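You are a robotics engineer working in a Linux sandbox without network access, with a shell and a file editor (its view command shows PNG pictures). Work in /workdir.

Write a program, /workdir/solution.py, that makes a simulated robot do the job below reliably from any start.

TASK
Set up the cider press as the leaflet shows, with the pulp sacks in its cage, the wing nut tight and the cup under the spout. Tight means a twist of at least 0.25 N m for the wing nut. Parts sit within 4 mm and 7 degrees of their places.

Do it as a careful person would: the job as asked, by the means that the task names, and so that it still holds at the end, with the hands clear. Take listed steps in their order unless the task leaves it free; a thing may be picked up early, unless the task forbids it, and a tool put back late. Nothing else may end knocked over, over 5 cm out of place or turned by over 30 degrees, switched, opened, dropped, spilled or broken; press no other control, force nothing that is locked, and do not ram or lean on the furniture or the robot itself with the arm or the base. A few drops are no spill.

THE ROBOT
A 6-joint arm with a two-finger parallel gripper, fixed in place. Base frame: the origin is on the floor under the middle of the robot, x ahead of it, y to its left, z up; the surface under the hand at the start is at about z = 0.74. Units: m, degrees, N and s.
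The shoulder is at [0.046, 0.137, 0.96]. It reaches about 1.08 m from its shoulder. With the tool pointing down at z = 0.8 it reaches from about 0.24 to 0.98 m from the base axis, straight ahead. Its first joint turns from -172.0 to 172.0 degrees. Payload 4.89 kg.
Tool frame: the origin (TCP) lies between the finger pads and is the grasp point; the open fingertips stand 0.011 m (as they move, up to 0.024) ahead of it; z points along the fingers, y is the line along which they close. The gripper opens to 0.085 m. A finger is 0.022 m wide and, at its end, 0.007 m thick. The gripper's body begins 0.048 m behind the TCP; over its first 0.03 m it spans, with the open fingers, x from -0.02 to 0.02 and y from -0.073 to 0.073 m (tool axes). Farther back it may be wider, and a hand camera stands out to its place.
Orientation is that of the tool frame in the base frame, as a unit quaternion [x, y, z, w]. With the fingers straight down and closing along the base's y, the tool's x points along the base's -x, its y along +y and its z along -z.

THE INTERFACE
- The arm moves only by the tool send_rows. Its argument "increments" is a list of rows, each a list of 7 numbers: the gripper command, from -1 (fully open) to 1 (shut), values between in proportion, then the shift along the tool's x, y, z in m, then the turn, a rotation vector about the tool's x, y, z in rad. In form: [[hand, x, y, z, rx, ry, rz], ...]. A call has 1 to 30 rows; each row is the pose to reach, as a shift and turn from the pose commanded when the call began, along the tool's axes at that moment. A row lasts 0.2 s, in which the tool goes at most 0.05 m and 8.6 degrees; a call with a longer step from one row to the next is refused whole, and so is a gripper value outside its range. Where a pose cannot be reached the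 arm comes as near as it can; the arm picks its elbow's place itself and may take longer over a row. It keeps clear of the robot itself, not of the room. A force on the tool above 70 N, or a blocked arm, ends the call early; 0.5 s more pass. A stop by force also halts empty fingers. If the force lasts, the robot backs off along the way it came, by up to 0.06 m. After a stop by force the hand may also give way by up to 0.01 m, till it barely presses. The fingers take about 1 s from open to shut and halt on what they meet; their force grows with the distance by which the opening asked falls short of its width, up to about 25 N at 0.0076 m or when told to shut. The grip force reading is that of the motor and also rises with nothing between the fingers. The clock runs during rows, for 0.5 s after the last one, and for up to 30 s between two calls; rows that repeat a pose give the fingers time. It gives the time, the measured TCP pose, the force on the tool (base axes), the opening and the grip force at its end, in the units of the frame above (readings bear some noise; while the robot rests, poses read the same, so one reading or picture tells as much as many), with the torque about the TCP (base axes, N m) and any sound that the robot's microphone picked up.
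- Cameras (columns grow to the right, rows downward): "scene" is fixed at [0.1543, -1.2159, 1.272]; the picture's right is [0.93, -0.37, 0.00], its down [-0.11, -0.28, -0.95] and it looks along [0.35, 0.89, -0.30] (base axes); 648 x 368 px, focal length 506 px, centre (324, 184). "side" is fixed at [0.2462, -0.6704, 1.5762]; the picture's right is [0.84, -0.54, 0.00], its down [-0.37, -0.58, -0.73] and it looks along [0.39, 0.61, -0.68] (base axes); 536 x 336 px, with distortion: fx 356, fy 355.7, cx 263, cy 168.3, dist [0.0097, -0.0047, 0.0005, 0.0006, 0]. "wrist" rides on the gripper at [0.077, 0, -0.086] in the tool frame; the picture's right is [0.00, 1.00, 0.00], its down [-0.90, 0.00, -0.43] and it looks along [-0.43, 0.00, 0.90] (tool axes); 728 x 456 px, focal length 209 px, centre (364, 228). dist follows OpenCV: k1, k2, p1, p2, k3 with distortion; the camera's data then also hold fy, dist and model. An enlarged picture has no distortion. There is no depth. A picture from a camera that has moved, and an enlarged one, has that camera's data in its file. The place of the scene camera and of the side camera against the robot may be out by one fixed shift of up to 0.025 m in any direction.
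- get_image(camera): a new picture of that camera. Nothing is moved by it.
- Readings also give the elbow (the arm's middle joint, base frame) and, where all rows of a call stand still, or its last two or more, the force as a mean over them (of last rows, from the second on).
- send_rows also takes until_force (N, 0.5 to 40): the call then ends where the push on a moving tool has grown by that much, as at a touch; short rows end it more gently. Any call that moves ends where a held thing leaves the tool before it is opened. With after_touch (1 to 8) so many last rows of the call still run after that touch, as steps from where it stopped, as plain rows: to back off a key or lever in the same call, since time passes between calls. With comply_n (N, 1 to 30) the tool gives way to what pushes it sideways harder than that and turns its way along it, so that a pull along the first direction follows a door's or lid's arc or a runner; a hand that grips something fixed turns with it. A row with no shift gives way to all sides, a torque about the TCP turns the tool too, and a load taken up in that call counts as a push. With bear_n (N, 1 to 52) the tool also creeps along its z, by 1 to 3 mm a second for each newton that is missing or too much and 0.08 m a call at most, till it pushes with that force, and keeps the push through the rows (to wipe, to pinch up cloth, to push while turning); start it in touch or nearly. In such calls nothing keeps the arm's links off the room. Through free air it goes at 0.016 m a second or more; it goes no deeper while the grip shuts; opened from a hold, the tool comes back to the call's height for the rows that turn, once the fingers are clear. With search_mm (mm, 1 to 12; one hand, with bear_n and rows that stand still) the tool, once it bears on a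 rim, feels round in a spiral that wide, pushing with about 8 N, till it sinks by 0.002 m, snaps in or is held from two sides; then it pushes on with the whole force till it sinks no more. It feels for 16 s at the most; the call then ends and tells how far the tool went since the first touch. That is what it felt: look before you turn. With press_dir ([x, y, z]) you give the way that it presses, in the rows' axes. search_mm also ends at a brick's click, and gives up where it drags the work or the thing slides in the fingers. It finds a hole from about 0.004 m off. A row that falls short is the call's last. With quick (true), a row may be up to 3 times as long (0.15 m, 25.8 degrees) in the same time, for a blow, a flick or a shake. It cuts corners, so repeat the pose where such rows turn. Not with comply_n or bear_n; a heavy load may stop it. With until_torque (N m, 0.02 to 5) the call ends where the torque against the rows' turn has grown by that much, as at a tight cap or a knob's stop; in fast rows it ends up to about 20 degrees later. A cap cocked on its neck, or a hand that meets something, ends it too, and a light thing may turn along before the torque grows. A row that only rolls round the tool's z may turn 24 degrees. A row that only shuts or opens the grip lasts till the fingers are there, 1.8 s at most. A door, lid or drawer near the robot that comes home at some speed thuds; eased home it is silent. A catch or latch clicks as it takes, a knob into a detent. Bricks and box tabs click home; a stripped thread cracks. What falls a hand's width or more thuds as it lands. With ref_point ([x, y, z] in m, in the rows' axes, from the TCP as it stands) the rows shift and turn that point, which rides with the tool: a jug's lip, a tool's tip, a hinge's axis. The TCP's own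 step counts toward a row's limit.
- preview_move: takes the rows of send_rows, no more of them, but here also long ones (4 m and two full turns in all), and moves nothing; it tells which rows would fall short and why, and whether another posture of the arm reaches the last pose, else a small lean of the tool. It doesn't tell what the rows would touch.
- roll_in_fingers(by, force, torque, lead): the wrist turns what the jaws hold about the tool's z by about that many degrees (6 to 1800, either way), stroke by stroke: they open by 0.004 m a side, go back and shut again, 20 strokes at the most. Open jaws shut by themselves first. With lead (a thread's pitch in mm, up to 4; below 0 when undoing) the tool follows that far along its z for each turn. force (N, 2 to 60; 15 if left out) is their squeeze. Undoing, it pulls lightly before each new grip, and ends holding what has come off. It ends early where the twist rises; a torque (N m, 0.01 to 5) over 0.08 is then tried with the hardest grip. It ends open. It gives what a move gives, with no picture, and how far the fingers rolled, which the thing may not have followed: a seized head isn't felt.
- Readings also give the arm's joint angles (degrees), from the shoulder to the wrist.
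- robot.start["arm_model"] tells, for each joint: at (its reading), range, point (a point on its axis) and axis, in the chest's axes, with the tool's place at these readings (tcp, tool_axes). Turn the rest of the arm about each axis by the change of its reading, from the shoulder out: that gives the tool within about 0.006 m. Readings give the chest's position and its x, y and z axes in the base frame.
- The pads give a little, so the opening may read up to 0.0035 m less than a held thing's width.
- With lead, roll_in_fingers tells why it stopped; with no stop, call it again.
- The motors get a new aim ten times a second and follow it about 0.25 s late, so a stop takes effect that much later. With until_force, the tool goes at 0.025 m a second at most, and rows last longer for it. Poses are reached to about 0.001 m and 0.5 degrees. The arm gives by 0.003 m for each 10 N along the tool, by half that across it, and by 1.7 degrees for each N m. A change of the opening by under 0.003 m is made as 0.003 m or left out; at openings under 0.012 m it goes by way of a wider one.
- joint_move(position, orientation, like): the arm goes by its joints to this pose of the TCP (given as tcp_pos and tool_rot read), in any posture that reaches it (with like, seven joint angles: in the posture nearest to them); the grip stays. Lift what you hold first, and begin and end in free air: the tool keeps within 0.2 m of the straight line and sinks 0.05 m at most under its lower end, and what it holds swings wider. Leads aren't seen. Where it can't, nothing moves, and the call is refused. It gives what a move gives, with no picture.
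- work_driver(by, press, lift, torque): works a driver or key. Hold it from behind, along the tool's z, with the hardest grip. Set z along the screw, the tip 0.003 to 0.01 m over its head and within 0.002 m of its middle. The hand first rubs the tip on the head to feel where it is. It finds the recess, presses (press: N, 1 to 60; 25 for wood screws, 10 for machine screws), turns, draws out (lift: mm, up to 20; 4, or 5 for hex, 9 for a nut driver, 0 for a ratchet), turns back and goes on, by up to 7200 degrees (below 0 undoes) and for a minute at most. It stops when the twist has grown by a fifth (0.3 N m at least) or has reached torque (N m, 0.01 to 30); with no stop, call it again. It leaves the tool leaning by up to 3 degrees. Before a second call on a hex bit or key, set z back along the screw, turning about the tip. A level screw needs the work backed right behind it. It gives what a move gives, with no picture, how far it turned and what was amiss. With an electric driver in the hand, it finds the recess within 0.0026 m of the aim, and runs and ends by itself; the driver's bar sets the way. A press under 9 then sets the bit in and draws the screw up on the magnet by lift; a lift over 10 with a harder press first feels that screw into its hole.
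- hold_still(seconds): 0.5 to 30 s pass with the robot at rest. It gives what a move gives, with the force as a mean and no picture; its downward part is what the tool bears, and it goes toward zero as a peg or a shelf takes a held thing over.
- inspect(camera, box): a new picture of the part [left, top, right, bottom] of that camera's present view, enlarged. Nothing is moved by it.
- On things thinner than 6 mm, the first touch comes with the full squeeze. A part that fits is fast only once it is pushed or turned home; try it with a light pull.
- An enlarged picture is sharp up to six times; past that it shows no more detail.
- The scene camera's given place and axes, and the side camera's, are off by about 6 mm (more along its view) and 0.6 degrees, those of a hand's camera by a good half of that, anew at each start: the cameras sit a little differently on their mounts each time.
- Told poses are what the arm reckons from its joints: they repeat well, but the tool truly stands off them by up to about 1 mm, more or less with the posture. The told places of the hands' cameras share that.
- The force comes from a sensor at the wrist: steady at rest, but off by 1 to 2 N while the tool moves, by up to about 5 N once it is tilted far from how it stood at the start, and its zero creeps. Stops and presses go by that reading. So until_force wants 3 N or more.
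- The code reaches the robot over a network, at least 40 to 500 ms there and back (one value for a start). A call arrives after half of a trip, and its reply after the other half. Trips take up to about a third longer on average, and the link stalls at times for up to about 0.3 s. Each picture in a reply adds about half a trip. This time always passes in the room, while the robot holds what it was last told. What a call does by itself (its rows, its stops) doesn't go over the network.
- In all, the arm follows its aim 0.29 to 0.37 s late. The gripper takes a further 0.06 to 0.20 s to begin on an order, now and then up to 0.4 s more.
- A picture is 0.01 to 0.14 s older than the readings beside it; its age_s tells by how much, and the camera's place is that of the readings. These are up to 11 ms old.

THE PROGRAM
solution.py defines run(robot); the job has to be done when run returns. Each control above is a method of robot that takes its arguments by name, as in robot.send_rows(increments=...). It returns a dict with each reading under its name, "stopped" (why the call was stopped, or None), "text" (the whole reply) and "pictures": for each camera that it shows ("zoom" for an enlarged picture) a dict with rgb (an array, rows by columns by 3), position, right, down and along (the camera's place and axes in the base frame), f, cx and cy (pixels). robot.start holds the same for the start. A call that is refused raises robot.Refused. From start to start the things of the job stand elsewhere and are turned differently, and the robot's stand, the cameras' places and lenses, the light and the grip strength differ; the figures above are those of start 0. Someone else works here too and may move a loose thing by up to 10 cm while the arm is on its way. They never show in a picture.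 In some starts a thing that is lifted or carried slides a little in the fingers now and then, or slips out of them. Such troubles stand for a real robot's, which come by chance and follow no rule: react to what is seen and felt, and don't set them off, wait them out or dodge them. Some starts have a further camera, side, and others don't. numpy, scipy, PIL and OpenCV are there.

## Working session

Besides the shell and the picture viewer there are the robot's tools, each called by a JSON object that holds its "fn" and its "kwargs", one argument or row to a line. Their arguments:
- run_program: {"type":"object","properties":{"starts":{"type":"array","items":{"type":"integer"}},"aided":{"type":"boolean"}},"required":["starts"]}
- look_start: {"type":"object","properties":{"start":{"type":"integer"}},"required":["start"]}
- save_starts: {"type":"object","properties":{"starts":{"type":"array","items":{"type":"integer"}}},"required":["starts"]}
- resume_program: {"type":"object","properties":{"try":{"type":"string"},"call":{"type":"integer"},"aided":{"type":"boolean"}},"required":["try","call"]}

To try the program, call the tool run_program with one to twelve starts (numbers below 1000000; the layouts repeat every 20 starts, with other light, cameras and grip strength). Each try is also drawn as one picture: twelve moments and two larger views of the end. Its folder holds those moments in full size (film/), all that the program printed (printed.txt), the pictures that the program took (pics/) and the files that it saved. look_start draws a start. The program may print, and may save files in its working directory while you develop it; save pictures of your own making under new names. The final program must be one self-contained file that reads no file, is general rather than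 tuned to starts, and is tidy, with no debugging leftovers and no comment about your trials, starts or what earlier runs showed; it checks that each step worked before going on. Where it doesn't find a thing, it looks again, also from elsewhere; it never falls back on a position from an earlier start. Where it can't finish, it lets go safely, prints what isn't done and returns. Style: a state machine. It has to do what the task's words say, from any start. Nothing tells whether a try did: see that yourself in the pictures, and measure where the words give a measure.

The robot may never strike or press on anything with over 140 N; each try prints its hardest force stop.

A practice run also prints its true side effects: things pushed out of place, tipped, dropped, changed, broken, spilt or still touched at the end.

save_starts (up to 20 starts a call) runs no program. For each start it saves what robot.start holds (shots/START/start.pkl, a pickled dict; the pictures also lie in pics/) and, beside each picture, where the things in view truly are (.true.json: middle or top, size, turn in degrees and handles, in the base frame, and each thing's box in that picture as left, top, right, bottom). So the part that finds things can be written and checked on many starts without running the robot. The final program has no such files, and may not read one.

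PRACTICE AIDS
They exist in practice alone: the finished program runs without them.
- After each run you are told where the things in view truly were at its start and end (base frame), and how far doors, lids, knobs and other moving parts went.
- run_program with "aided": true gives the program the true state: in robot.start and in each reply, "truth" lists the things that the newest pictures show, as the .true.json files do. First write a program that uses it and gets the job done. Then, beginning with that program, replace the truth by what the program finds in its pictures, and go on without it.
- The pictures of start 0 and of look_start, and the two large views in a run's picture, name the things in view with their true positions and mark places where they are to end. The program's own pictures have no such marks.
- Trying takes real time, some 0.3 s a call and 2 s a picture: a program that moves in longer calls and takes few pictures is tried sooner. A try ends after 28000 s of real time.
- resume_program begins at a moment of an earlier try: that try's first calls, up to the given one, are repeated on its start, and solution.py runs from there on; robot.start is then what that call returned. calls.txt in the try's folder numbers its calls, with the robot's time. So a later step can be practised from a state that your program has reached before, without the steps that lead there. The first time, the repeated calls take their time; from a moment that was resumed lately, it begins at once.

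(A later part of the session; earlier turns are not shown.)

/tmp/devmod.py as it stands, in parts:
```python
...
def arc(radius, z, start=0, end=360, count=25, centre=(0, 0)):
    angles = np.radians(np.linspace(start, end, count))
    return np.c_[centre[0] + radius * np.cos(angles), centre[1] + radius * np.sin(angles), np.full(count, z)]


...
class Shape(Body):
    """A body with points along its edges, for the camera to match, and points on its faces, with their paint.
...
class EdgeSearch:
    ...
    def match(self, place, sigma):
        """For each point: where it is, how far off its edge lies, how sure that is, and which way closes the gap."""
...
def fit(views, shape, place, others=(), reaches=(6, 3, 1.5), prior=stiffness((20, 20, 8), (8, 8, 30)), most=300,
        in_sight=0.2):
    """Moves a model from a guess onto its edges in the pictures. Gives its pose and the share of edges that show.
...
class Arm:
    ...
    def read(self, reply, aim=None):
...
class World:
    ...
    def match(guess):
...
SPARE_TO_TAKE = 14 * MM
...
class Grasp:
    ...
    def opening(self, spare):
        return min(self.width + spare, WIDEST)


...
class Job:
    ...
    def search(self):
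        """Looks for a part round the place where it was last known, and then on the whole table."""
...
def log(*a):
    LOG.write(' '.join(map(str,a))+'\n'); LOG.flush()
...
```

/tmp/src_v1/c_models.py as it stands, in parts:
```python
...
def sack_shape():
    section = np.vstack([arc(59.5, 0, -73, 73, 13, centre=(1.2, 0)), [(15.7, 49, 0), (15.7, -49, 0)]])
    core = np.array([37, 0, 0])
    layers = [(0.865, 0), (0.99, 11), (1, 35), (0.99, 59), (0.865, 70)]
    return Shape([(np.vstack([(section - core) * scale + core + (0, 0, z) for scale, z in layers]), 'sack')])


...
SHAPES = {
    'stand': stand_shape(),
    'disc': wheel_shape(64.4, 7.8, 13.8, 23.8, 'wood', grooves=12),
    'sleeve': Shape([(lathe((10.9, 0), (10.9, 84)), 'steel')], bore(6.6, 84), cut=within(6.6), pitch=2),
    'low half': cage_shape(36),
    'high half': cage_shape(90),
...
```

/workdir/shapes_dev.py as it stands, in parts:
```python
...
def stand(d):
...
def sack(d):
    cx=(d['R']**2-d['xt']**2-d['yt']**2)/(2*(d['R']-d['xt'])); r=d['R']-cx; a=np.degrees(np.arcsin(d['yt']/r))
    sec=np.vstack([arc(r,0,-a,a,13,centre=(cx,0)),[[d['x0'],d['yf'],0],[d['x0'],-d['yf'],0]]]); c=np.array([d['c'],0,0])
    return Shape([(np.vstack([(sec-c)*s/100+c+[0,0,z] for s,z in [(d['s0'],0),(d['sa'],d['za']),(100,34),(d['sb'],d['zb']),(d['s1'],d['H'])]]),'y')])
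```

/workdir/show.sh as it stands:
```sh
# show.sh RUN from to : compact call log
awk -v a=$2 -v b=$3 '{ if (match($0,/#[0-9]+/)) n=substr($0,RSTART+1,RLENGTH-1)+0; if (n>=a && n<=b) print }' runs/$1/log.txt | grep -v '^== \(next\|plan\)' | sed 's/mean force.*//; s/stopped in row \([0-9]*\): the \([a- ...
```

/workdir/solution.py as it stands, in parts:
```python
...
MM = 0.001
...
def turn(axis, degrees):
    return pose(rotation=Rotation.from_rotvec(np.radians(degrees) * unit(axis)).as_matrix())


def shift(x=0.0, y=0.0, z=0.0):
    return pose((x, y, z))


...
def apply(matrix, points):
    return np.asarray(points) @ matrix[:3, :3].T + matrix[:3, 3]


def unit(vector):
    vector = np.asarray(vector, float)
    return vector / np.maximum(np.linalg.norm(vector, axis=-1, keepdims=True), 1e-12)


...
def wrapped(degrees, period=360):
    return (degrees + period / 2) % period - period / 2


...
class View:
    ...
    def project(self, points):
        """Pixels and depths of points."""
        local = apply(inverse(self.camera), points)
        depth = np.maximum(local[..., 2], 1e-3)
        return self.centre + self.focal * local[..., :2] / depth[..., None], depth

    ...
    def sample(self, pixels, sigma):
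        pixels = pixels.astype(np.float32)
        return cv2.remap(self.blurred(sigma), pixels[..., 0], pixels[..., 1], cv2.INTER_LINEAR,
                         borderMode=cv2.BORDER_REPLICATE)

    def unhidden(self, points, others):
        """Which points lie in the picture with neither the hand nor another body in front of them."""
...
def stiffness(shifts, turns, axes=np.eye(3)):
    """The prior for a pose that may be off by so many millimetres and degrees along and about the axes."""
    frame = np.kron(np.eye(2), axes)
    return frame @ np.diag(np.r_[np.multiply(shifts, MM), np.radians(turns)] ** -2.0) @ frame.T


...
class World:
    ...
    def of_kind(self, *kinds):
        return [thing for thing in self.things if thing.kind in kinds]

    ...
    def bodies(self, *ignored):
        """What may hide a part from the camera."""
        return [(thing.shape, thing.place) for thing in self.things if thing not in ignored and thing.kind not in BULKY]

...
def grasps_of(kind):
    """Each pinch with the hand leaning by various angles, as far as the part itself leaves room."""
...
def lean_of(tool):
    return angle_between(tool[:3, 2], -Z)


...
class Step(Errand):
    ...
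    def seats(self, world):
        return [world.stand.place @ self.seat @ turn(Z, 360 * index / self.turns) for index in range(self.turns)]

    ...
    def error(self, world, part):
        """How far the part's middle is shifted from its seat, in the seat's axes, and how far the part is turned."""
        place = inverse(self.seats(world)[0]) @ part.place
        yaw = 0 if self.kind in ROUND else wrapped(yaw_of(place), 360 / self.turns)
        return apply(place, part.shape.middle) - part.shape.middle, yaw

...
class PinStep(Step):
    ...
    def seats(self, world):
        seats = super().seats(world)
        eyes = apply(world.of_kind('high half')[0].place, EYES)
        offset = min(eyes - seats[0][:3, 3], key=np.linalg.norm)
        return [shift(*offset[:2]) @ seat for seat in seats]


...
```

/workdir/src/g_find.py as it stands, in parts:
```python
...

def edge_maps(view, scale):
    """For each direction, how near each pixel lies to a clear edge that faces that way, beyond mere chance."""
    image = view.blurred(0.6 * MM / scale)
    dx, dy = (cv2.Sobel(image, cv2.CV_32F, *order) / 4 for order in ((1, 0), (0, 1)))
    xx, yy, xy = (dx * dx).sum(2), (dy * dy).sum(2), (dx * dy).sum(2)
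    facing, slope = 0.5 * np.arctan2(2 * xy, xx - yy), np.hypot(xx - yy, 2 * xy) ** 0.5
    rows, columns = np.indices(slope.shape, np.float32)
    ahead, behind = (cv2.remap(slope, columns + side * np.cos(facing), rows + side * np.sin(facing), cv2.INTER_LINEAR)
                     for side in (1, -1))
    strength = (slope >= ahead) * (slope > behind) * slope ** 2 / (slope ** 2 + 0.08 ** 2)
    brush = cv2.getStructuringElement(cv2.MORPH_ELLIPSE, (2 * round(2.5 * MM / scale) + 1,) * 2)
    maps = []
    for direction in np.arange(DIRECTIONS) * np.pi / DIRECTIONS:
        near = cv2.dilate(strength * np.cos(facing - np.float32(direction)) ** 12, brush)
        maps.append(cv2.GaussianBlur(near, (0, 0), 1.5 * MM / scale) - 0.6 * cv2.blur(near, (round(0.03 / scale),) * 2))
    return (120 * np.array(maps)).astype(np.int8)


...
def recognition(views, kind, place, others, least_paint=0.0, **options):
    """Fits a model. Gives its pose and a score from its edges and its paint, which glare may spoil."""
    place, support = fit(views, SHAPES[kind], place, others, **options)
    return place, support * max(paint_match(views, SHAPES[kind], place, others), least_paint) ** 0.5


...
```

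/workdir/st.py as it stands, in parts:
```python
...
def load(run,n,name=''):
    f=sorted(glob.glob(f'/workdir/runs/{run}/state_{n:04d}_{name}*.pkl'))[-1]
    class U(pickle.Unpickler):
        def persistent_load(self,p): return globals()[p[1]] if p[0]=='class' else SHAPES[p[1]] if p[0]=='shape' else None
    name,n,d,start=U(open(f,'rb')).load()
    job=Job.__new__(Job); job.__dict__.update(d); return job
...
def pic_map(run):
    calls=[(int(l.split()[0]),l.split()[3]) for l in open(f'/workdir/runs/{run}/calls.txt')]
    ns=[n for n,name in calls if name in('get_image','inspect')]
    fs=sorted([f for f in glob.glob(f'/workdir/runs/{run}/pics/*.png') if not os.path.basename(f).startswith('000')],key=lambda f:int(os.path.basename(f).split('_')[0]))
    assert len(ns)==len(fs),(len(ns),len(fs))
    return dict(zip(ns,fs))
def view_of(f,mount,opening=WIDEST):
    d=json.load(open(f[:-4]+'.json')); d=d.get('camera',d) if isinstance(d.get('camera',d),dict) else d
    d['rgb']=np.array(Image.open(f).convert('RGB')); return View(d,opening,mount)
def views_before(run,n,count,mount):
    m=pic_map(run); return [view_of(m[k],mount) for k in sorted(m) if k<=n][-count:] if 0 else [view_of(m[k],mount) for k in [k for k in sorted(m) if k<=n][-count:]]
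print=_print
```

```bash
cd /workdir && grep -n '^== .* high-eyed' runs/028_start63/log.txt | head -30 | cut -c1-60 | tr '\n' ';'; echo; sh show.sh 028_start63 147 215 170 | grep -v 'fit#\|^>> low'
```

```text
147:== locate high-eyed cage half #148 t282;151:== plan high-eyed cage half #154 t289;152:== take high-eyed cage half #154 t289;162:== carry high-eyed cage half #162 t307;169:== set_down high-eyed cage half #169 t319;175:== slide high-eyed cage half #173 t333;180:== release high-eyed cage half #176 t337;183:== locate high-eyed cage half #178 t340;188:== check high-eyed cage half #185 t351;191:== plan high-eyed cage half #185 t351;192:== take high-eyed cage half #185 t351;200:== slide high-eyed cage half #192 t364;205:== release high-eyed cage half #195 t368;208:== locate high-eyed cage half #197 t372;213:== check high-eyed cage half #204 t381;216:== plan high-eyed cage half #204 t381;217:== take high-eyed cage half #204 t381;225:== slide high-eyed cage half #211 t395;230:== release high-eyed cage half #214 t399;233:== locate high-eyed cage half #216 t402;238:== check high-eyed cage half #223 t412;241:== plan high-eyed cage half #223 t412;242:== take high-eyed cage half #223 t412;250:== slide high-eyed cage half #230 t425;255:== release high-eyed cage half #233 t429;258:== locate high-eyed cage half #235 t433;263:== check high-eyed cage half #242 t442;266:== plan high-eyed cage half #242 t442;267:== take high-eyed cage half #242 t442;275:== slide high-eyed cage half #249 t456;
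 #147 t282 send11 p[ 701.2 77.4 1051.3] F[ 0.2 -0.6 2.1] gap85.3 g0 
== check low-eyed cage half #148 t282
> settle low half 0.33 error [ 0. -0.9 0.2] -1 | truth d[-0.4 -1.1 -0.7] yaw -0 tilt 0/0
== locate high-eyed cage half #148 t282
 #150 t286 send9 p[637.4 422.4 974.3] F[ 0.2 -0.6 2. ] gap85.3 g0 
 #153 t289 send10 p[637.8 556.4 975.2] F[ 1.1 0.6 -0.8] gap85.3 g0 
== take high-eyed cage half #154 t289
> grasp lean 10/10 at [ 69.8 3.2 101.8] CageStep
 #156 t295 send17 p[638.9 491.9 902.7] F[0.5 0.6 0.2] gap21.6 g0 
 #158 t296 send1 p[638.7 492. 887.3] F[0.8 0.5 0.2] gap21.6 g0 
 #159 t299 send12 {F5} p[638.7 492.1 854.3] F[0.7 0.6 0.4] gap21.6 g0 
 #160 t301 send1 p[638.7 492.1 854.4] F[1.1 0.6 0.5] gap10.8 g36 
 #161 t307 send25 {F12} p[638.9 492.1 975.6] F[ 0.6 0.7 -1.8] gap10.8 g34 
> hold#162 0.33 [ 0.1 0.1 -0. ] [-1. 1. -1.] 0.36 [-0.9 -0. -1.7] [-1. -1. -1.] gap 10.8 prior | truth d[ 0.8 -0.6 -0.5] yaw -1 tilt 0/0
== carry high-eyed cage half #162 t307
 #164 t313 send24 p[ 570.4 182. 1139.2] F[ 0.2 0. -0.8] gap10.8 g35 
 #165 t315 send3 p[ 561.1 142.9 1159.4] F[ 0.7 -0.2 -0.5] gap10.8 g34 
 #166 t316 send2 p[ 561.4 143.4 1108.6] F[ 0.5 -0.2 0.2] gap10.8 g35 
 #167 t319 send2 {F6} p[ 560.5 142.4 1043.5] F[ 0.3 0. -0.4] gap10.8 g35 
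> hold#168 0.34 [ 0.2 -0.1 0.2] [ 0. 1. -0.] 0.36 [ 0. 0.1 -0.8] [ 0. 0. -0.] gap 10.8 prior | truth d[ 0.3 -0.1 0.2] yaw -0 tilt 0/1
> stand 0.64/0.64 [0.7 0.2 0.1] [ 0.1 -0.1 -0.2]
== set_down high-eyed cage half #169 t319
 #170 t321 send1 {F6} p[ 560.4 142.5 1043.2] F[ 0.2 -0.7 -0.4] gap10.8 g35 
 #171 t322 send1 {F8} p[ 561.2 143.2 1043.7] F[ 0.3 -0.4 -0.2] gap10.8 g35 
 #172 t329 send30 {F4} p[561.3 143.1 946.7] F[ 0.4 0.2 -0.1] gap10.8 g34 
 #173 t333 send17 {F4} p[561. 142.9 933.1] F[ 0.6 -0.6 1.3] gap10.8 g35 STOP 15 force
> lower#173 5.8 F[ 0.6 -0.6 1.3]
== slide high-eyed cage half #173 t333
 #174 t334 send1 {F8} p[560.9 143. 934.9] F[ 0.7 -0.1 -0.4] gap10.8 g35 
 #175 t335 send2 {F4} p[562.9 142.6 934.3] F[-1. 1.7 -1. ] gap10.8 g35 
 #176 t337 send4 {F4} p[562.9 142.5 933.6] F[ 0.8 -0.4 0.1] gap10.8 g35 STOP 4 force
> lower#176 3.1 F[ 0.8 -0.4 0.1]
== release high-eyed cage half #176 t337
 #177 t338 send1 p[562.9 142.7 933.6] F[ 0.3 -0.1 0.9] gap13.2 g0 
 #178 t340 send1 {F8} p[562.6 142.5 964.6] F[ 0.6 -0.1 0.4] gap13.2 g0 
== locate high-eyed cage half #178 t340
 #180 t343 send2 p[ 563.1 143.1 1031.9] F[ 0.7 -0.2 0.9] gap85.3 g0 
 #181 t347 send17 p[ 668.9 77.1 1050.9] F[ 0. -0.5 1.5] gap85.3 g0 
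 #184 t351 send11 p[ 669.1 211.9 1051.5] F[ 0.7 0.8 -0.6] gap85.3 g0 
== check high-eyed cage half #185 t351
> settle high half 0.32 error [-1.2 2.6 0. ] -1 | truth d[ 1.8 -1.1 -0.8] yaw -0 tilt 0/0
>> high-eyed cage half: miss 0.92 TRUE [-0.5 -2. 0. ] yaw 0 tilt 0 t351
== take high-eyed cage half #185 t351
> grasp lean 20/20 at [ 69.8 6.2 102.6] CageStep
 #187 t356 send16 p[ 563.8 135.3 1020.3] F[ 0.5 -0.2 1.5] gap22.0 g0 
 #188 t358 send1 {F6} p[564. 135.4 979.3] F[ 0.3 -0.4 1.8] gap22.0 g0 
 #190 t360 send1 p[564.1 135.5 964.7] F[ 0. -0.4 1.9] gap22.0 g0 
 #191 t363 send11 {F5} p[564.4 136.3 931.5] F[-0.2 -0.4 1.8] gap22.0 g0 
 #192 t364 send1 p[563.3 137.1 931.7] F[-1.8 1.6 2.9] gap11.2 g35 
== slide high-eyed cage half #192 t364
 #193 t365 send1 {F8} p[563.3 137.1 931.8] F[-1.6 1.5 -0.3] gap11.2 g35 
 #194 t366 send2 {F4} p[562.7 138. 933.3] F[-1.7 0.4 1.4] gap10.8 g34 
 #195 t368 send4 {F4} p[563. 137.8 931.5] F[ 0.2 -0.3 1.8] gap10.8 g34 STOP 4 force
> lower#195 2.3 F[ 0.2 -0.3 1.8]
== release high-eyed cage half #195 t368
 #196 t370 send1 p[562.8 137.8 931.6] F[ 0.3 -0.4 1.5] gap13.2 g0 
 #197 t372 send1 {F8} p[562.7 137.6 961.3] F[ 0.2 -0.8 1.4] gap13.2 g0 
== locate high-eyed cage half #197 t372
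 #199 t374 send2 p[ 562.5 137.9 1033.2] F[ 0.5 -0.5 1.2] gap84.8 g0 
 #200 t378 send15 p[ 669. 77.1 1051.8] F[ 0.2 -0.3 1.8] gap84.8 g0 
 #203 t381 send11 p[ 669.3 211.3 1051.9] F[ 0.5 0.8 -0.8] gap84.8 g0 
== check high-eyed cage half #204 t381
> settle high half 0.32 error [-2.1 1.7 0.1] -2 | truth d[ 1.8 -1.2 -0.8] yaw -0 tilt 0/0
>> high-eyed cage half: miss 1.31 TRUE [ 0.5 -1. 0. ] yaw -1 tilt 0 t381
== take high-eyed cage half #204 t381
> grasp lean 20/20 at [ 69.8 6.2 102.6] CageStep
 #206 t387 send16 p[ 563.9 137.7 1020. ] F[ 0.3 -0.2 1.9] gap22.0 g0 
 #207 t389 send1 {F6} p[564.7 137.3 979.2] F[ 0.4 -0.6 1.8] gap22.0 g0 
 #209 t390 send1 p[564.7 137.2 964.1] F[ 0.4 -0.4 1.8] gap22.0 g0 
 #210 t394 send11 {F5} p[565.2 137.3 932.3] F[ 0.3 -0.8 1.9] gap22.0 g0 
 #211 t395 send1 p[563.8 138.4 932.2] F[-2.9 2.7 3. ] gap11.2 g35 
== slide high-eyed cage half #211 t395
 #212 t396 send1 {F8} p[563.7 138.5 932.2] F[-1.2 1.3 0.1] gap10.8 g35 
 #213 t397 send2 {F4} p[563.4 138.5 933.5] F[-0.1 -0.3 -0.3] gap10.8 g35 
 #214 t399 send4 {F4} p[563.4 138.7 932.1] F[-0.2 0.4 1.9] gap10.8 g35 STOP 4 force
> lower#214 2.6 F[-0.2 0.4 1.9]
== release high-eyed cage half #214 t399
 #215 t400 send1 p[563.4 138.7 932.2] F[ 0.4 -0.4 1.5] gap13.2 g0 
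```

```bash
cd /workdir && sh show.sh 028_start60 317 335 190 | head -40; echo ......; grep -n 'right block' runs/028_start63/log.txt | head -12 | cut -c1-60
```

```text
> fit#317 sack x2 0.25 moved [-3.6 0.8 1.7] 2deg | truth d[-0.4 0.1 2.1] yaw -1 tilt 2/0
== check far pulp sack #317 t552
> settle sack 0.24 error [0.6 2. 0.2] -2 | truth d[-0.1 1.2 0.4] yaw -0 tilt 0/0
>> far pulp sack: miss 0.53 TRUE [-0.7 0.2 0. ] yaw -2 tilt 0 t552
> settle high half 0.28 error [ 0.4 -0.5 -0.1] -0 | truth d[ 0.7 -0.5 0.3] yaw 0 tilt 0/0
>> high-eyed cage half: miss 0.23 TRUE [-2.6 0.9 0. ] yaw -1 tilt 0 t552
> settle low half 0.29 error [0.6 1.4 0.1] 0 | truth d[-1.4 -0.2 0.3] yaw 1 tilt 0/0
>> low-eyed cage half: miss 0.39 TRUE [0.5 1.2 0. ] yaw -1 tilt 0 t552
== locate near pulp sack #317 t552
 #319 t555 send9 p[471.2 143.7 935.9] F[0.5 1.1 0.6] gap85.1 g0 
 #322 t560 send13 p[472. 276.4 935.6] F[-0.2 1.2 0.1] gap85.1 g0 
> fit#323 sack x2 0.30 moved [ 1.2 1.6 -1.2] 4deg | truth d[ 1. -0.3 -1.6] yaw -177 tilt 88/90
== take near pulp sack #323 t560
> grasp lean 3/63 at [61.8 0. 35. ] Parking
 #325 t563 send10 p[435.4 210.4 889.3] F[0.5 1.2 0.9] gap85.1 g0 
 #326 t566 send2 {F6} p[435.6 210.5 835. ] F[-0.6 1.2 1. ] gap85.1 g0 
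> fit#327 sack x1 0.36 moved [-0.7 -0.9 2.8] 0deg | truth d[ 0.3 -1.3 1.2] yaw -2 tilt 92/90
> fit#327 sack x3 0.29 moved [ 0.6 -2.7 0.9] 5deg | truth d[ 1.6 -3. -0.7] yaw -7 tilt 91/90
 #328 t567 send1 p[437.1 206.3 820.2] F[0.5 1.2 0.4] gap85.1 g0 
 #329 t570 send12 {F5} p[437.6 205.9 785.7] F[0. 0.8 0.6] gap85.1 g0 
 #330 t572 send1 p[437.6 206. 785.9] F[-0.4 0.1 0.7] gap70.0 g43 
 #331 t579 send29 {F12} p[437.7 206.2 927.8] F[-0.3 1.4 -2.4] gap70.0 g42 
> hold#332 0.15 [-1.2 -0.2 -1.1] [-1. -0. -1.] 0.51 [ 6.4 -0.5 -1.6] [ 1. -14. 0.] gap 70.0 prior | truth d[ 1.2 -2.6 -0.8] yaw -7 tilt 91/90
 #333 t581 send1 {F8} p[437.1 206.5 952.3] F[-0.9 1.4 -2.8] gap70.0 g43 
> hold#334 0.16 [-1.1 -0.2 -1. ] [-1. -0. -1.] 0.51 [ 6.6 -0.5 -1.5] [ 1. -14. 0.] gap 70.0 prior | truth d[ 0.7 -2.8 -0.9] yaw -7 tilt 91/90
== carry near pulp sack #334 t581
>>! near pulp sack: the hand has no room to set the part down
== recover near pulp sack #334 t581
== carry near pulp sack #334 t581
>>! near pulp sack: the hand has no room to set the part down
== recover near pulp sack #334 t581
== carry near pulp sack #334 t581
>>! near pulp sack: the hand has no room to set the part down
== recover near pulp sack #334 t581
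== carry near pulp sack #334 t581
>>! near pulp sack: the hand has no room to set the part down
== recover near pulp sack #334 t581
== carry near pulp sack #334 t581
>>! near pulp sack: the hand has no room to set the part down
== recover near pulp sack #334 t581
......
786:== locate right block #648 t1147
790:== plan right block #654 t1154
791:== take right block #654 t1154
802:== carry right block #663 t1175
807:== set_down right block #668 t1181
808:>>! right block: the hand has no room to set the part do
809:== recover right block #668 t1181
811:== carry right block #669 t1183
816:== set_down right block #674 t1194
821:== release right block #677 t1202
824:== next_step right block #679 t1205
825:== locate right block #679 t1205
```

```bash
cd /workdir && sh show.sh 028_start63 654 669 190 | head -30; python3 -c "
import cv2,numpy as np
r='runs/028_start60/'
a=[cv2.imread(r+f) for f in ('fit_0323_2.jpg','fit_0327_1.jpg','hold_0332.jpg')]
cv2.imwrite('v/a.png',np.vstack([a[0],np.hstack(a[1:])]))"
```

```text
> fit#654 block x2 0.39 moved [-0.8 -0.6 -1. ] 6deg | truth d[ 0.2 -1.1 -0.4] yaw 0 tilt 7/0
== take right block #654 t1154
> grasp lean 31/30 at [28.9 0. 43.7] Step
 #656 t1160 send19 p[ 418.3 -105.9 894.7] F[ 1.2 0.9 -1.3] gap39.2 g0 
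 #657 t1164 send2 {F6} p[ 418.3 -106. 816.8] F[ 1. 1.2 -1.3] gap39.2 g0 
> fit#658 block x1 0.49 moved [-0.2 1.7 -0.1] 0deg | truth d[-0. 0.6 -0.5] yaw -0 tilt 6/0
> fit#658 block x3 0.40 moved [ 1.1 0.5 -0.2] 6deg | truth d[ 1.3 -0.6 -0.6] yaw 0 tilt 0/0
 #659 t1165 send1 p[ 416.8 -107.2 802.2] F[ 1.1 1.3 -0.7] gap39.2 g0 
 #660 t1167 send7 {F5} p[ 416.4 -107.1 782.8] F[ 1. 1.6 -0.9] gap39.2 g0 
 #661 t1169 send1 p[ 416.4 -107. 782.8] F[ 0.7 1.9 -0.4] gap26.0 g35 
 #662 t1175 send27 {F12} p[ 416.1 -106.7 918.4] F[ 1.1 1.4 -1.8] gap26.0 g35 
> hold#663 0.63 [-1.3 -0.5 -0.7] [-1. 1. -0.] 0.63 [-1.2 -0.5 -0.9] [-0. 1. 0.] gap 26.0 prior | truth d[ 0.6 -0.8 -1.4] yaw 0 tilt 0/0
== carry right block #663 t1175
 #665 t1180 send16 p[ 659.8 120.6 1049.3] F[ 1. -0.7 -1.1] gap26.0 g35 
 #666 t1181 send1 {F6} p[ 659.9 120.8 1040.5] F[ 0.9 0. -0.5] gap26.0 g34 
> hold#667 0.57 [-0.3 0.2 -0.1] [-0. 1. -0.] 0.60 [-1. 0. 0.4] [1. 4. 0.] gap 26.0 prior | truth d[ 1.1 -1. -0.6] yaw -0 tilt 0/1
> stand 0.56/0.61 [ 0.5 -1.3 -0. ] [-0. 0. -1.3]
== set_down right block #668 t1181
>>! right block: the hand has no room to set the part down
== recover right block #668 t1181
 #669 t1183 send3 {F12} p[ 659.8 121. 1050.9] F[ 1. 0.3 -1.2] gap26.0 g35 
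== carry right block #669 t1183
```

View /workdir/v/a.png

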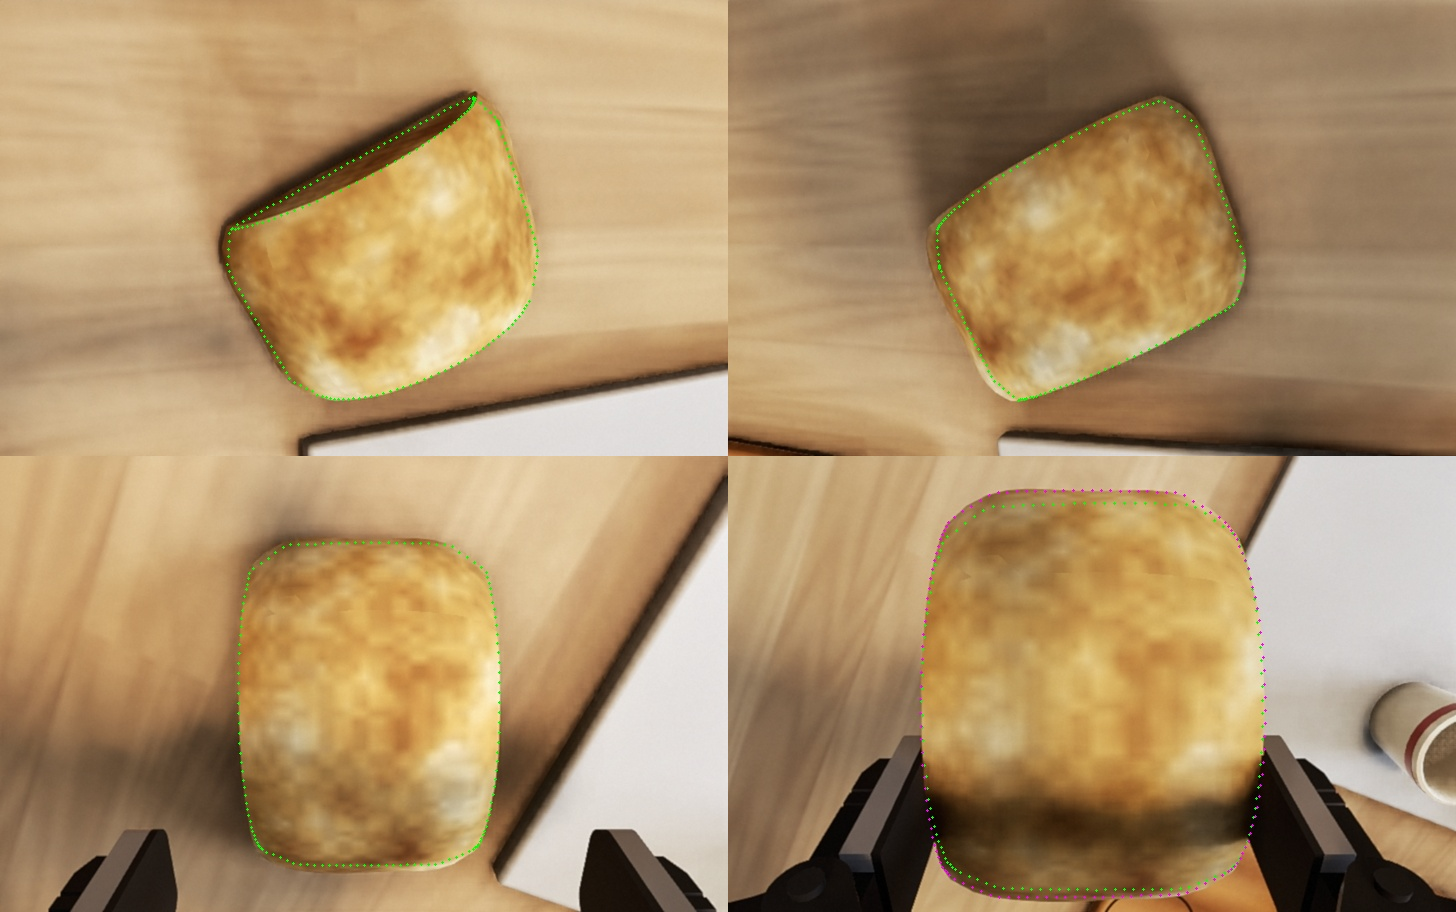

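```bash
cd /workdir && python3 -c "
import json
d=json.load(open('shots/3/pics/000_scene.true.json')) if __import__('os').path.exists('shots/3/pics/000_scene.true.json') else None
import glob; f=glob.glob('shots/3/**/*.true.json',recursive=True); d=json.load(open(f[0]))
for x in (d if isinstance(d,list) else d['things']):
    if 'sack' in x['name'] or 'half' in x['name']: print(x)
"; cat > t16.py <<'EOF'
exec(open('st.py').read())
sets=[]
for run in [os.path.basename(r) for r in sorted(glob.glob('runs/02[268]_*'))]:
    L=open(f'runs/{run}/log.txt').read().split('\n')
    try: pm=pic_map(run)
    except AssertionError as e: continue
    for i,l in enumerate(L):
        if l.startswith('== locate'): last=int(re.search(r'#(\d+)',l)[1])
        m=re.match(r'>  fit#(\d+) sack x([34]) (\S+).* yaw (-?\d+) tilt (\d+)/(\d+)',l)
        if m and 'x1' in L[i-1]:
            n=int(m[1]); job=load(run,last,'locate'); ks=[k for k in sorted(pm) if k<=n][-int(m[2]):]
            nxt=[f for f in sorted(glob.glob(f'runs/{run}/state_*_carry.pkl')) if int(f.split('_')[-2])>n]
            if not nxt or int(nxt[0].split('_')[-2])>n+12: continue
            j2=load(run,int(nxt[0].split('_')[-2]),'carry')
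            views=[view_of(pm[k],job.arm.mount) for k in ks]; views[-1].opening=j2.grasp.opening(SPARE_TO_TAKE)
            sets.append((run,n,[(pm[k],v.opening) for k,v in zip(ks,views)],job.arm.mount,j2.origin,int(m[6]))); print(run,l[:140])
pickle.dump(sets,open('sacksets.pkl','wb'))
EOF
timeout 500 python3 -u t16.py
```

```text
{'name': 'low eyed cage half', 'centre': [0.763, 0.541, 0.8], 'size': [0.19, 0.084, 0.1], 'yaw': 178.0, 'tilt': 9, 'foot_top_z': [0.737, 0.862], 'box': [530, 233, 628, 315]}
{'name': 'high eyed cage half', 'centre': [0.602, 0.49, 0.802], 'size': [0.19, 0.084, 0.1], 'yaw': -90.0, 'tilt': 0, 'foot_top_z': [0.752, 0.852], 'box': [522, 182, 669, 237]}
{'name': 'apple pulp sack', 'centre': [0.47, 0.554, 0.787], 'size': [0.113, 0.046, 0.07], 'yaw': 57.0, 'tilt': 0, 'foot_top_z': [0.752, 0.822], 'box': [594, 104, 690, 157]}
{'name': 'half moon plank', 'centre': [0.564, -0.062, 0.767], 'size': [0.127, 0.063, 0.03], 'yaw': -90.0, 'tilt': 0, 'foot_top_z': [0.752, 0.782], 'box': [246, 162, 314, 196]}
{'name': 'apple pulp sack', 'centre': [0.477, 0.321, 0.787], 'size': [0.113, 0.046, 0.07], 'yaw': -80.0, 'tilt': 0, 'foot_top_z': [0.752, 0.822], 'box': [458, 107, 550, 146]}
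{'name': 'half moon plank', 'centre': [0.552, -0.27, 0.767], 'size': [0.127, 0.063, 0.03], 'yaw': 69.0, 'tilt': 0, 'foot_top_z': [0.752, 0.782], 'box': [139, 155, 211, 199]}
022_start43 >  fit#287 sack x3 0.40 moved [-0.1  0.2  0.5] 0deg | truth d[-0.2  0.4  0.2] yaw 0 tilt 1/0
022_start43 >  fit#337 sack x3 0.41 moved [-0.4  0.4  1. ] 1deg | truth d[0.  0.2 0.9] yaw -0 tilt 1/0
022_start45 >  fit#339 sack x3 0.42 moved [-0.4 -0.   0.5] 1deg | truth d[ 1.2  1.1 -0. ] yaw -170 tilt 90/90
022_start45 >  fit#379 sack x3 0.46 moved [-0.1  0.1  0.2] 1deg | truth d[-0.5  2.   1.8] yaw 3 tilt 90/90
022_start45 >  fit#433 sack x3 0.48 moved [-0.3  0.1 -0.1] 1deg | truth d[-0.9  0.8  1.9] yaw -2 tilt 90/90
022_start45 >  fit#473 sack x3 0.45 moved [-0.2 -0.   0.3] 1deg | truth d[0.1 1.  0.7] yaw -1 tilt 90/90
022_start45 >  fit#513 sack x3 0.42 moved [-0.3 -0.1  0.2] 0deg | truth d[-0.6  0.5  0.6] yaw -4 tilt 90/90
026_start49 >  fit#259 sack x3 0.31 moved [-0.3  0.5  0.4] 1deg | truth d[0.2 1.  1.6] yaw 0 tilt 2/0
026_start49 >  fit#321 sack x3 0.26 moved [-0.5 -0.4  0.9] 2deg | truth d[-0.7 -2.1  1.6] yaw -3 tilt 90/90
026_start49 >  fit#347 sack x3 0.26 moved [ 0.3 -0.2 -0. ] 0deg | truth d[ 1.3 -0.7  0.3] yaw -0 tilt 1/0
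026_start57 >  fit#309 sack x3 0.28 moved [ 0.2 -0.2  0.2] 0deg | truth d[-0.3  0.7  2.6] yaw -1 tilt 0/0
026_start57 >  fit#343 sack x3 0.30 moved [-0.1 -0.9  0.8] 2deg | truth d[ 0.3 -1.  -0.6] yaw -173 tilt 89/90
026_start57 >  fit#388 sack x3 0.33 moved [-0.4 -0.4  0.1] 1deg | truth d[-0.5  0.4  1.3] yaw -2 tilt 90/90
026_start57 >  fit#418 sack x3 0.34 moved [ 0.1 -0.3  0.1] 1deg | truth d[-0.3  0.7  2.1] yaw -0 tilt 1/0
026_start58 >  fit#272 sack x3 0.36 moved [-0.2  0.1 -0. ] 0deg | truth d[-0.9  0.7  0.3] yaw 1 tilt 11/11
026_start58 >  fit#323 sack x3 0.42 moved [ 0.4  0.1 -0.6] 0deg | truth d[-1.8  0.5  0. ] yaw 10 tilt 90/90
026_start58 >  fit#349 sack x3 0.35 moved [-0.  -0.1  0.1] 1deg | truth d[-1.3  1.4 -0. ] yaw -0 tilt 0/0
026_start65 >  fit#263 sack x3 0.29 moved [-0.1  0.3 -0.4] 0deg | truth d[ 1.1 -0.4 -1.2] yaw -0 tilt 9/8
026_start65 >  fit#359 sack x3 0.32 moved [-0.6 -0.8 -0.1] 1deg | truth d[-0.5 -1.1  0.5] yaw -167 tilt 90/90
026_start65 >  fit#385 sack x3 0.35 moved [0.5 0.4 0.2] 0deg | truth d[ 0.5 -1.2 -0.1] yaw -180 tilt 0/180
028_start60 >  fit#277 sack x3 0.34 moved [-0.2  0.1 -0.1] 1deg | truth d[0.3 0.1 1.3] yaw -0 tilt 11/11
028_start60 >  fit#327 sack x3 0.29 moved [ 0.6 -2.7  0.9] 5deg | truth d[ 1.6 -3.  -0.7] yaw -7 tilt 91/90
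028_start63 >  fit#406 sack x3 0.34 moved [ 0.1  0.3 -0.1] 0deg | truth d[ 0.4 -0.7  0.9] yaw 0 tilt 1/0
028_start63 >  fit#500 sack x3 0.26 moved [-0.   0.1 -0.2] 1deg | truth d[ 2.5 -0.9 -1.8] yaw -0 tilt 2/0
028_start66 >  fit#283 sack x3 0.40 moved [0.  0.  0.1] 0deg | truth d[-0.1 -0.3  0.3] yaw 0 tilt 0/0
028_start66 >  fit#365 sack x3 0.40 moved [-0.1 -0.2  1. ] 0deg | truth d[ 1.4 -0.2 -0.2] yaw -0 tilt 1/0
028_start79 >  fit#257 sack x3 0.40 moved [-0.1  0.  -0.1] 0deg | truth d[ 0.8 -0.4 -0.8] yaw 0 tilt 9/8
028_start79 >  fit#307 sack x3 0.49 moved [ 0.1  0.  -0.2] 0deg | truth d[0.3 1.6 0.5] yaw 4 tilt 90/90
028_start79 >  fit#333 sack x3 0.36 moved [ 0.2 -0.   0.2] 0deg | truth d[ 0.5  0.3 -0.6] yaw -0 tilt 0/0
```

```bash
cd /workdir && cat > t17.py <<'EOF'
exec(open('st.py').read())
from multiprocessing import Pool
sets=pickle.load(open('sacksets.pkl','rb'))
D=[([view_of(f,mount,o) for f,o in fs],P,tilt) for run,n,fs,mount,P,tilt in sets]
def mk(p):
    r,apex,ang,x0,w,s1,s2,z2,xc=p
    section = np.vstack([arc(r, 0, -ang, ang, 13, centre=(apex-r, 0)), [(x0, w, 0), (x0, -w, 0)]]); core = np.array([xc, 0, 0])
    layers = [(s1, 0), (s2, z2), (1, 35), (s2, 70-z2), (s1, 70)]
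    return Shape([(np.vstack([(section - core) * scale + core + (0, 0, z) for scale, z in layers]), 'sack')])
def ev(p,verbose=False):
    S=mk(p); out=[]
    for views,P,tilt in D:
        q,s=fit(views,S,P,reaches=(5,2.5,1.2)); out.append((s,tilt,np.degrees(np.arcsin(q[2,1]))))
    if verbose: print('roll',[round(r) for s,t,r in out if t==90],'flat',np.mean([s for s,t,r in out if t==90]))
    return np.mean([o[0] for o in out])
p=np.array([59.5,60.7,73,15.7,49,.865,.99,11,37]); st=np.array([1.5,.7,1.5,.7,2.5,.012,.008,2,2])
best=ev(p,True); print(best)
with Pool(2) as pool:
  for rnd in range(5):
    for k in range(len(p)):
        c=[p+d*st[k]*np.eye(len(p))[k] for d in (-1,1)]; v=pool.map(ev,c)
        if max(v)>best: best=max(v); p=c[int(np.argmax(v))]
    print(rnd,round(best,4),p.round(3).tolist()); ev(p,True)
    if rnd==2: st/=2
EOF
export OMP_NUM_THREADS=1; timeout 570 python3 -u t17.py
```

```text
roll [11, -4, 2, 1, 4, 3, -7, 1, 10, 12, 3, -5] flat 0.4872790907646512
0.4614812385908232
0 0.5931 [61.0, 61.4, 71.5, 15.7, 49.0, 0.865, 0.998, 11.0, 39.0]
roll [11, -1, 1, 1, 1, -1, 0, -1, 11, 11, 1, -1] flat 0.6176519971243627
1 0.6046 [61.0, 60.7, 71.5, 15.7, 49.0, 0.877, 0.998, 11.0, 37.0]
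roll [11, -1, 1, 1, 0, 0, 0, 0, 11, 11, 0, -1] flat 0.6191622722914167
2 0.6046 [61.0, 60.7, 71.5, 15.7, 49.0, 0.877, 0.998, 11.0, 37.0]
roll [11, -1, 1, 1, 0, 0, 0, 0, 11, 11, 0, -1] flat 0.6191622722914167
3 0.6068 [61.0, 60.35, 71.5, 15.7, 49.0, 0.877, 0.998, 11.0, 37.0]
roll [11, 0, 1, 1, 0, 0, 0, -1, 11, 11, 0, -1] flat 0.6188729099577549
4 0.6068 [61.0, 60.35, 71.5, 15.7, 49.0, 0.877, 0.998, 11.0, 37.0]
roll [11, 0, 1, 1, 0, 0, 0, -1, 11, 11, 0, -1] flat 0.6188729099577549
```

```bash
cd /workdir && python3 - <<'EOF'
s=open('t17.py').read()
s=s.replace("p=np.array([59.5,60.7,73,15.7,49,.865,.99,11,37]); st=np.array([1.5,.7,1.5,.7,2.5,.012,.008,2,2])","p=np.array([61,60.5,71.5,15.7,49,.877,1,11,37]); st=np.array([1,.4,1,.5,2,.008,0,1.5,1.5])").replace("(s2, z2), (1, 35), (s2, 70-z2)","(1, z2), (1, 70-z2)").replace("range(5)","range(4)").replace("rnd==2","rnd==1")
open('t17.py','w').write(s)
EOF
export OMP_NUM_THREADS=1; timeout 570 python3 -u t17.py
```

```text
roll [11, -1, 1, 1, 0, 0, 0, -1, 11, 11, -1, -1] flat 0.6179135296076957
0.6047141041693738
0 0.6073 [61.0, 60.5, 71.5, 15.7, 49.0, 0.869, 1.0, 11.0, 37.0]
roll [11, -1, 1, 1, 0, 0, 0, -1, 11, 11, 0, -1] flat 0.6221459418739524
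1 0.6073 [61.0, 60.5, 71.5, 15.7, 49.0, 0.869, 1.0, 11.0, 37.0]
roll [11, -1, 1, 1, 0, 0, 0, -1, 11, 11, 0, -1] flat 0.6221459418739524
2 0.6101 [61.0, 60.7, 71.5, 15.7, 49.0, 0.869, 1.0, 11.75, 37.0]
roll [11, 0, 1, 1, 1, 0, 0, -1, 11, 11, -1, -1] flat 0.6209033958999179
3 0.6114 [61.0, 60.7, 71.5, 15.7, 50.0, 0.869, 1.0, 11.75, 37.0]
roll [11, 0, 1, 1, 1, 0, 0, -1, 11, 11, -1, -1] flat 0.6204403888226814
```

```bash
cd /workdir && python3 - <<'EOF'
import re
def sub(f,a,b):
    s=open(f).read(); assert s.count(a)==1,(f,a,s.count(a)); open(f,'w').write(s.replace(a,b))
sub('src/c_models.py',"""    section = np.vstack([arc(59.5, 0, -73, 73, 13, centre=(1.2, 0)), [(15.7, 49, 0), (15.7, -49, 0)]])
    core = np.array([37, 0, 0])
    layers = [(0.865, 0), (0.99, 11), (1, 35), (0.99, 59), (0.865, 70)]
""","""    section = np.vstack([arc(61, 0, -71.5, 71.5, 13, centre=(-0.3, 0)), [(15.7, 50, 0), (15.7, -50, 0)]])
    core = np.array([37, 0, 0])
    layers = [(0.87, 0), (1, 11.7), (1, 58.3), (0.87, 70)]
""")
sub('src/g_find.py','''def edge_maps(view, scale):''','''def sack_in_cage(views, seat, others):
    """The level pose near its seat at which the rim of a sack's top best parts light from dark, and that contrast."""
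    shape, half, reach = SHAPES['sack'], 80, 22
    top = shape.points[:, 2] > shape.bounds[1, 2] - 0.1 * MM
    rim, inward = shape.points[top] - shape.middle, -unit((shape.sides[0] + shape.sides[1])[top] * (1, 1, 0))
    x, y = np.mgrid[-half:half + 1, -half:half + 1] * MM + shape.middle[:2, None, None]
    cells, slopes = apply(seat, np.stack([x, y, 0 * x + shape.bounds[1, 2]], -1)), 0
    for view in views:
        slope = np.array(np.gradient(view.sample(view.project(cells)[0], 1)[..., 1]))
        slopes += view.unhidden(cells.reshape(-1, 3), others).reshape(x.shape) * slope / (np.hypot(*slope) + 0.06)
    windows = sliding_window_view(slopes / len(views) / len(rim), (2 * reach + 1,) * 2, axis=(1, 2))
    turns, contrasts = [turn(Z, yaw) for yaw in range(-30, 31)], []
    for yaw in turns:
        i, j = np.round(apply(yaw, rim)[:, :2] / MM).astype(int).T + half - reach
        contrasts.append(np.einsum('nk,knij->ij', apply(yaw, inward)[:, :2], windows[:, i, j]))
    best, i, j = np.unravel_index(np.argmax(contrasts), np.shape(contrasts))
    middle = shape.middle + np.array([i - reach, j - reach, 0]) * MM
    return seat @ shift(*middle) @ turns[best] @ shift(*-shape.middle), np.max(contrasts)


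def edge_maps(view, scale):''')
EOF
cat > t14.py <<'EOF'
exec(open('st.py').read())
cases=pickle.load(open('sackcases.pkl','rb'))
part=int(sys.argv[1]); E=[]
for run,last,n,cnt,tr,yaw,miss in cases[part::2]:
    job=load(run,last,'locate'); W=job.world; step=job.step; sack=job.part
    views=views_before(run,n,cnt,job.arm.mount)
    seat=step.seats(W)[0]; sgn=np.sign(seat[0,0]*W.stand.place[0,0]); t0=time.process_time()
    truth=np.r_[tr[:2]*sgn,wrapped(yaw,180)]
    sack.place,c=sack_in_cage(views,seat,W.bodies(sack)); o,y=step.error(W,sack); e1=np.r_[o[:2]/MM,y]-truth
    sack.place,s=recognition(views,'sack',sack.place,W.bodies(sack),reaches=(2,1),prior=stiffness((1,1,0.2),(0.1,0.1,2))); o,y=step.error(W,sack); e2=np.r_[o[:2]/MM,y]-truth
    neg=sack_in_cage(views,seat@turn(Z,180),W.bodies(sack))[1] if sgn>0 and len([t for t in W.of_kind('sack') if t.step])==0 else 0
    E.append(np.r_[e1,e2]); print(run[9:],n,f'{c:.2f} neg {neg:.2f} {s:.2f}',end=' | ')
print(); print(np.mean(E,0),np.std(E,0),np.abs(E).max(0))
print(len(grasps_of('sack')),[(np.round(g.tool[:3,3]/MM).astype(int).tolist(),round(lean_of(g.tool))) for g in grasps_of('sack') if g.width>.06][:20])
EOF
export OMP_NUM_THREADS=1; (timeout 550 python3 -u t14.py 0 > /tmp/o0 2>&1 & timeout 550 python3 -u t14.py 1 > /tmp/o1 2>&1; wait); cat /tmp/o0 /tmp/o1; python3 - <<'EOF'
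import re
s=open('/workdir/solution.py').read().split('# ---- development only')[0]; exec(s); print(len(grasps_of('sack')))
EOF
```

```text
43 310 0.78 neg 0.13 0.40 | 43 361 0.77 neg 0.00 0.41 | 43 395 0.72 neg 0.00 0.45 | 43 429 0.74 neg 0.00 0.45 | 49 311 0.73 neg 0.09 0.33 | 49 386 0.83 neg 0.00 0.35 | 49 414 0.65 neg 0.00 0.30 | 49 452 0.65 neg 0.00 0.31 | 57 333 0.68 neg 0.11 0.30 | 57 458 0.82 neg 0.00 0.38 | 58 312 0.80 neg 0.11 0.36 | 58 387 0.76 neg 0.00 0.37 | 65 304 0.68 neg 0.12 0.46 | 65 334 0.71 neg 0.13 0.39 | 65 409 0.73 neg 0.00 0.35 | 60 302 0.63 neg 0.22 0.34 | 63 447 0.67 neg 0.12 0.28 | 63 526 0.77 neg 0.00 0.24 | 66 307 0.61 neg 0.21 0.35 | 66 339 0.57 neg 0.23 0.34 | 66 391 0.82 neg 0.00 0.42 | 79 281 0.62 neg 0.28 0.46 | 79 356 0.73 neg 0.00 0.43 | 
[ 0.2 -0.  -0.2  0.1 -0.  -0.1] [0.4 0.7 0.8 0.4 0.6 0.5] [0.9 1.4 2.  1.1 1.2 1.2]
180 [([59, -10, 35], 90), ([59, 10, 35], 90), ([61, -10, 35], 90), ([61, 10, 35], 90), ([63, -9, 35], 90), ([63, 9, 35], 90), ([64, -8, 35], 90), ([64, 8, 35], 90), ([65, -7, 35], 90), ([65, 7, 35], 90), ([65, -5, 35], 90), ([65, 5, 35], 90), ([65, -4, 35], 90), ([65, 4, 35], 90), ([63, -2, 35], 90), ([63, 2, 35], 90), ([62, 0, 35], 90), ([62, 0, 35], 90), ([63, 2, 35], 90), ([63, -2, 35], 90)]
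43 327 0.72 neg 0.13 0.37 | 43 378 0.73 neg 0.00 0.45 | 43 412 0.74 neg 0.00 0.43 | 49 292 0.71 neg 0.12 0.32 | 49 370 0.82 neg 0.00 0.40 | 49 395 0.66 neg 0.00 0.31 | 49 433 0.66 neg 0.00 0.32 | 49 471 0.65 neg 0.00 0.30 | 57 442 0.78 neg 0.00 0.36 | 58 297 0.78 neg 0.11 0.36 | 58 372 0.76 neg 0.00 0.36 | 65 288 0.67 neg 0.11 0.38 | 65 319 0.67 neg 0.12 0.41 | 65 349 0.75 neg 0.11 0.39 | 65 424 0.74 neg 0.00 0.35 | 60 317 0.62 neg 0.25 0.35 | 63 465 0.55 neg 0.16 0.21 | 63 541 0.77 neg 0.00 0.22 | 66 323 0.56 neg 0.24 0.32 | 66 355 0.61 neg 0.23 0.33 | 66 406 0.80 neg 0.00 0.39 | 79 297 0.58 neg 0.31 0.44 | 79 372 0.80 neg 0.00 0.42 | 
[ 0.2 -0.1 -0.3  0.2 -0.1 -0.3] [0.6 0.6 0.6 0.4 0.5 0.4] [1.1 1.  1.  0.7 1.  1. ]
180 [([59, -10, 35], 90), ([59, 10, 35], 90), ([61, -10, 35], 90), ([61, 10, 35], 90), ([63, -9, 35], 90), ([63, 9, 35], 90), ([64, -8, 35], 90), ([64, 8, 35], 90), ([65, -7, 35], 90), ([65, 7, 35], 90), ([65, -5, 35], 90), ([65, 5, 35], 90), ([65, -4, 35], 90), ([65, 4, 35], 90), ([63, -2, 35], 90), ([63, 2, 35], 90), ([62, 0, 35], 90), ([62, 0, 35], 90), ([63, 2, 35], 90), ([63, -2, 35], 90)]
180
```

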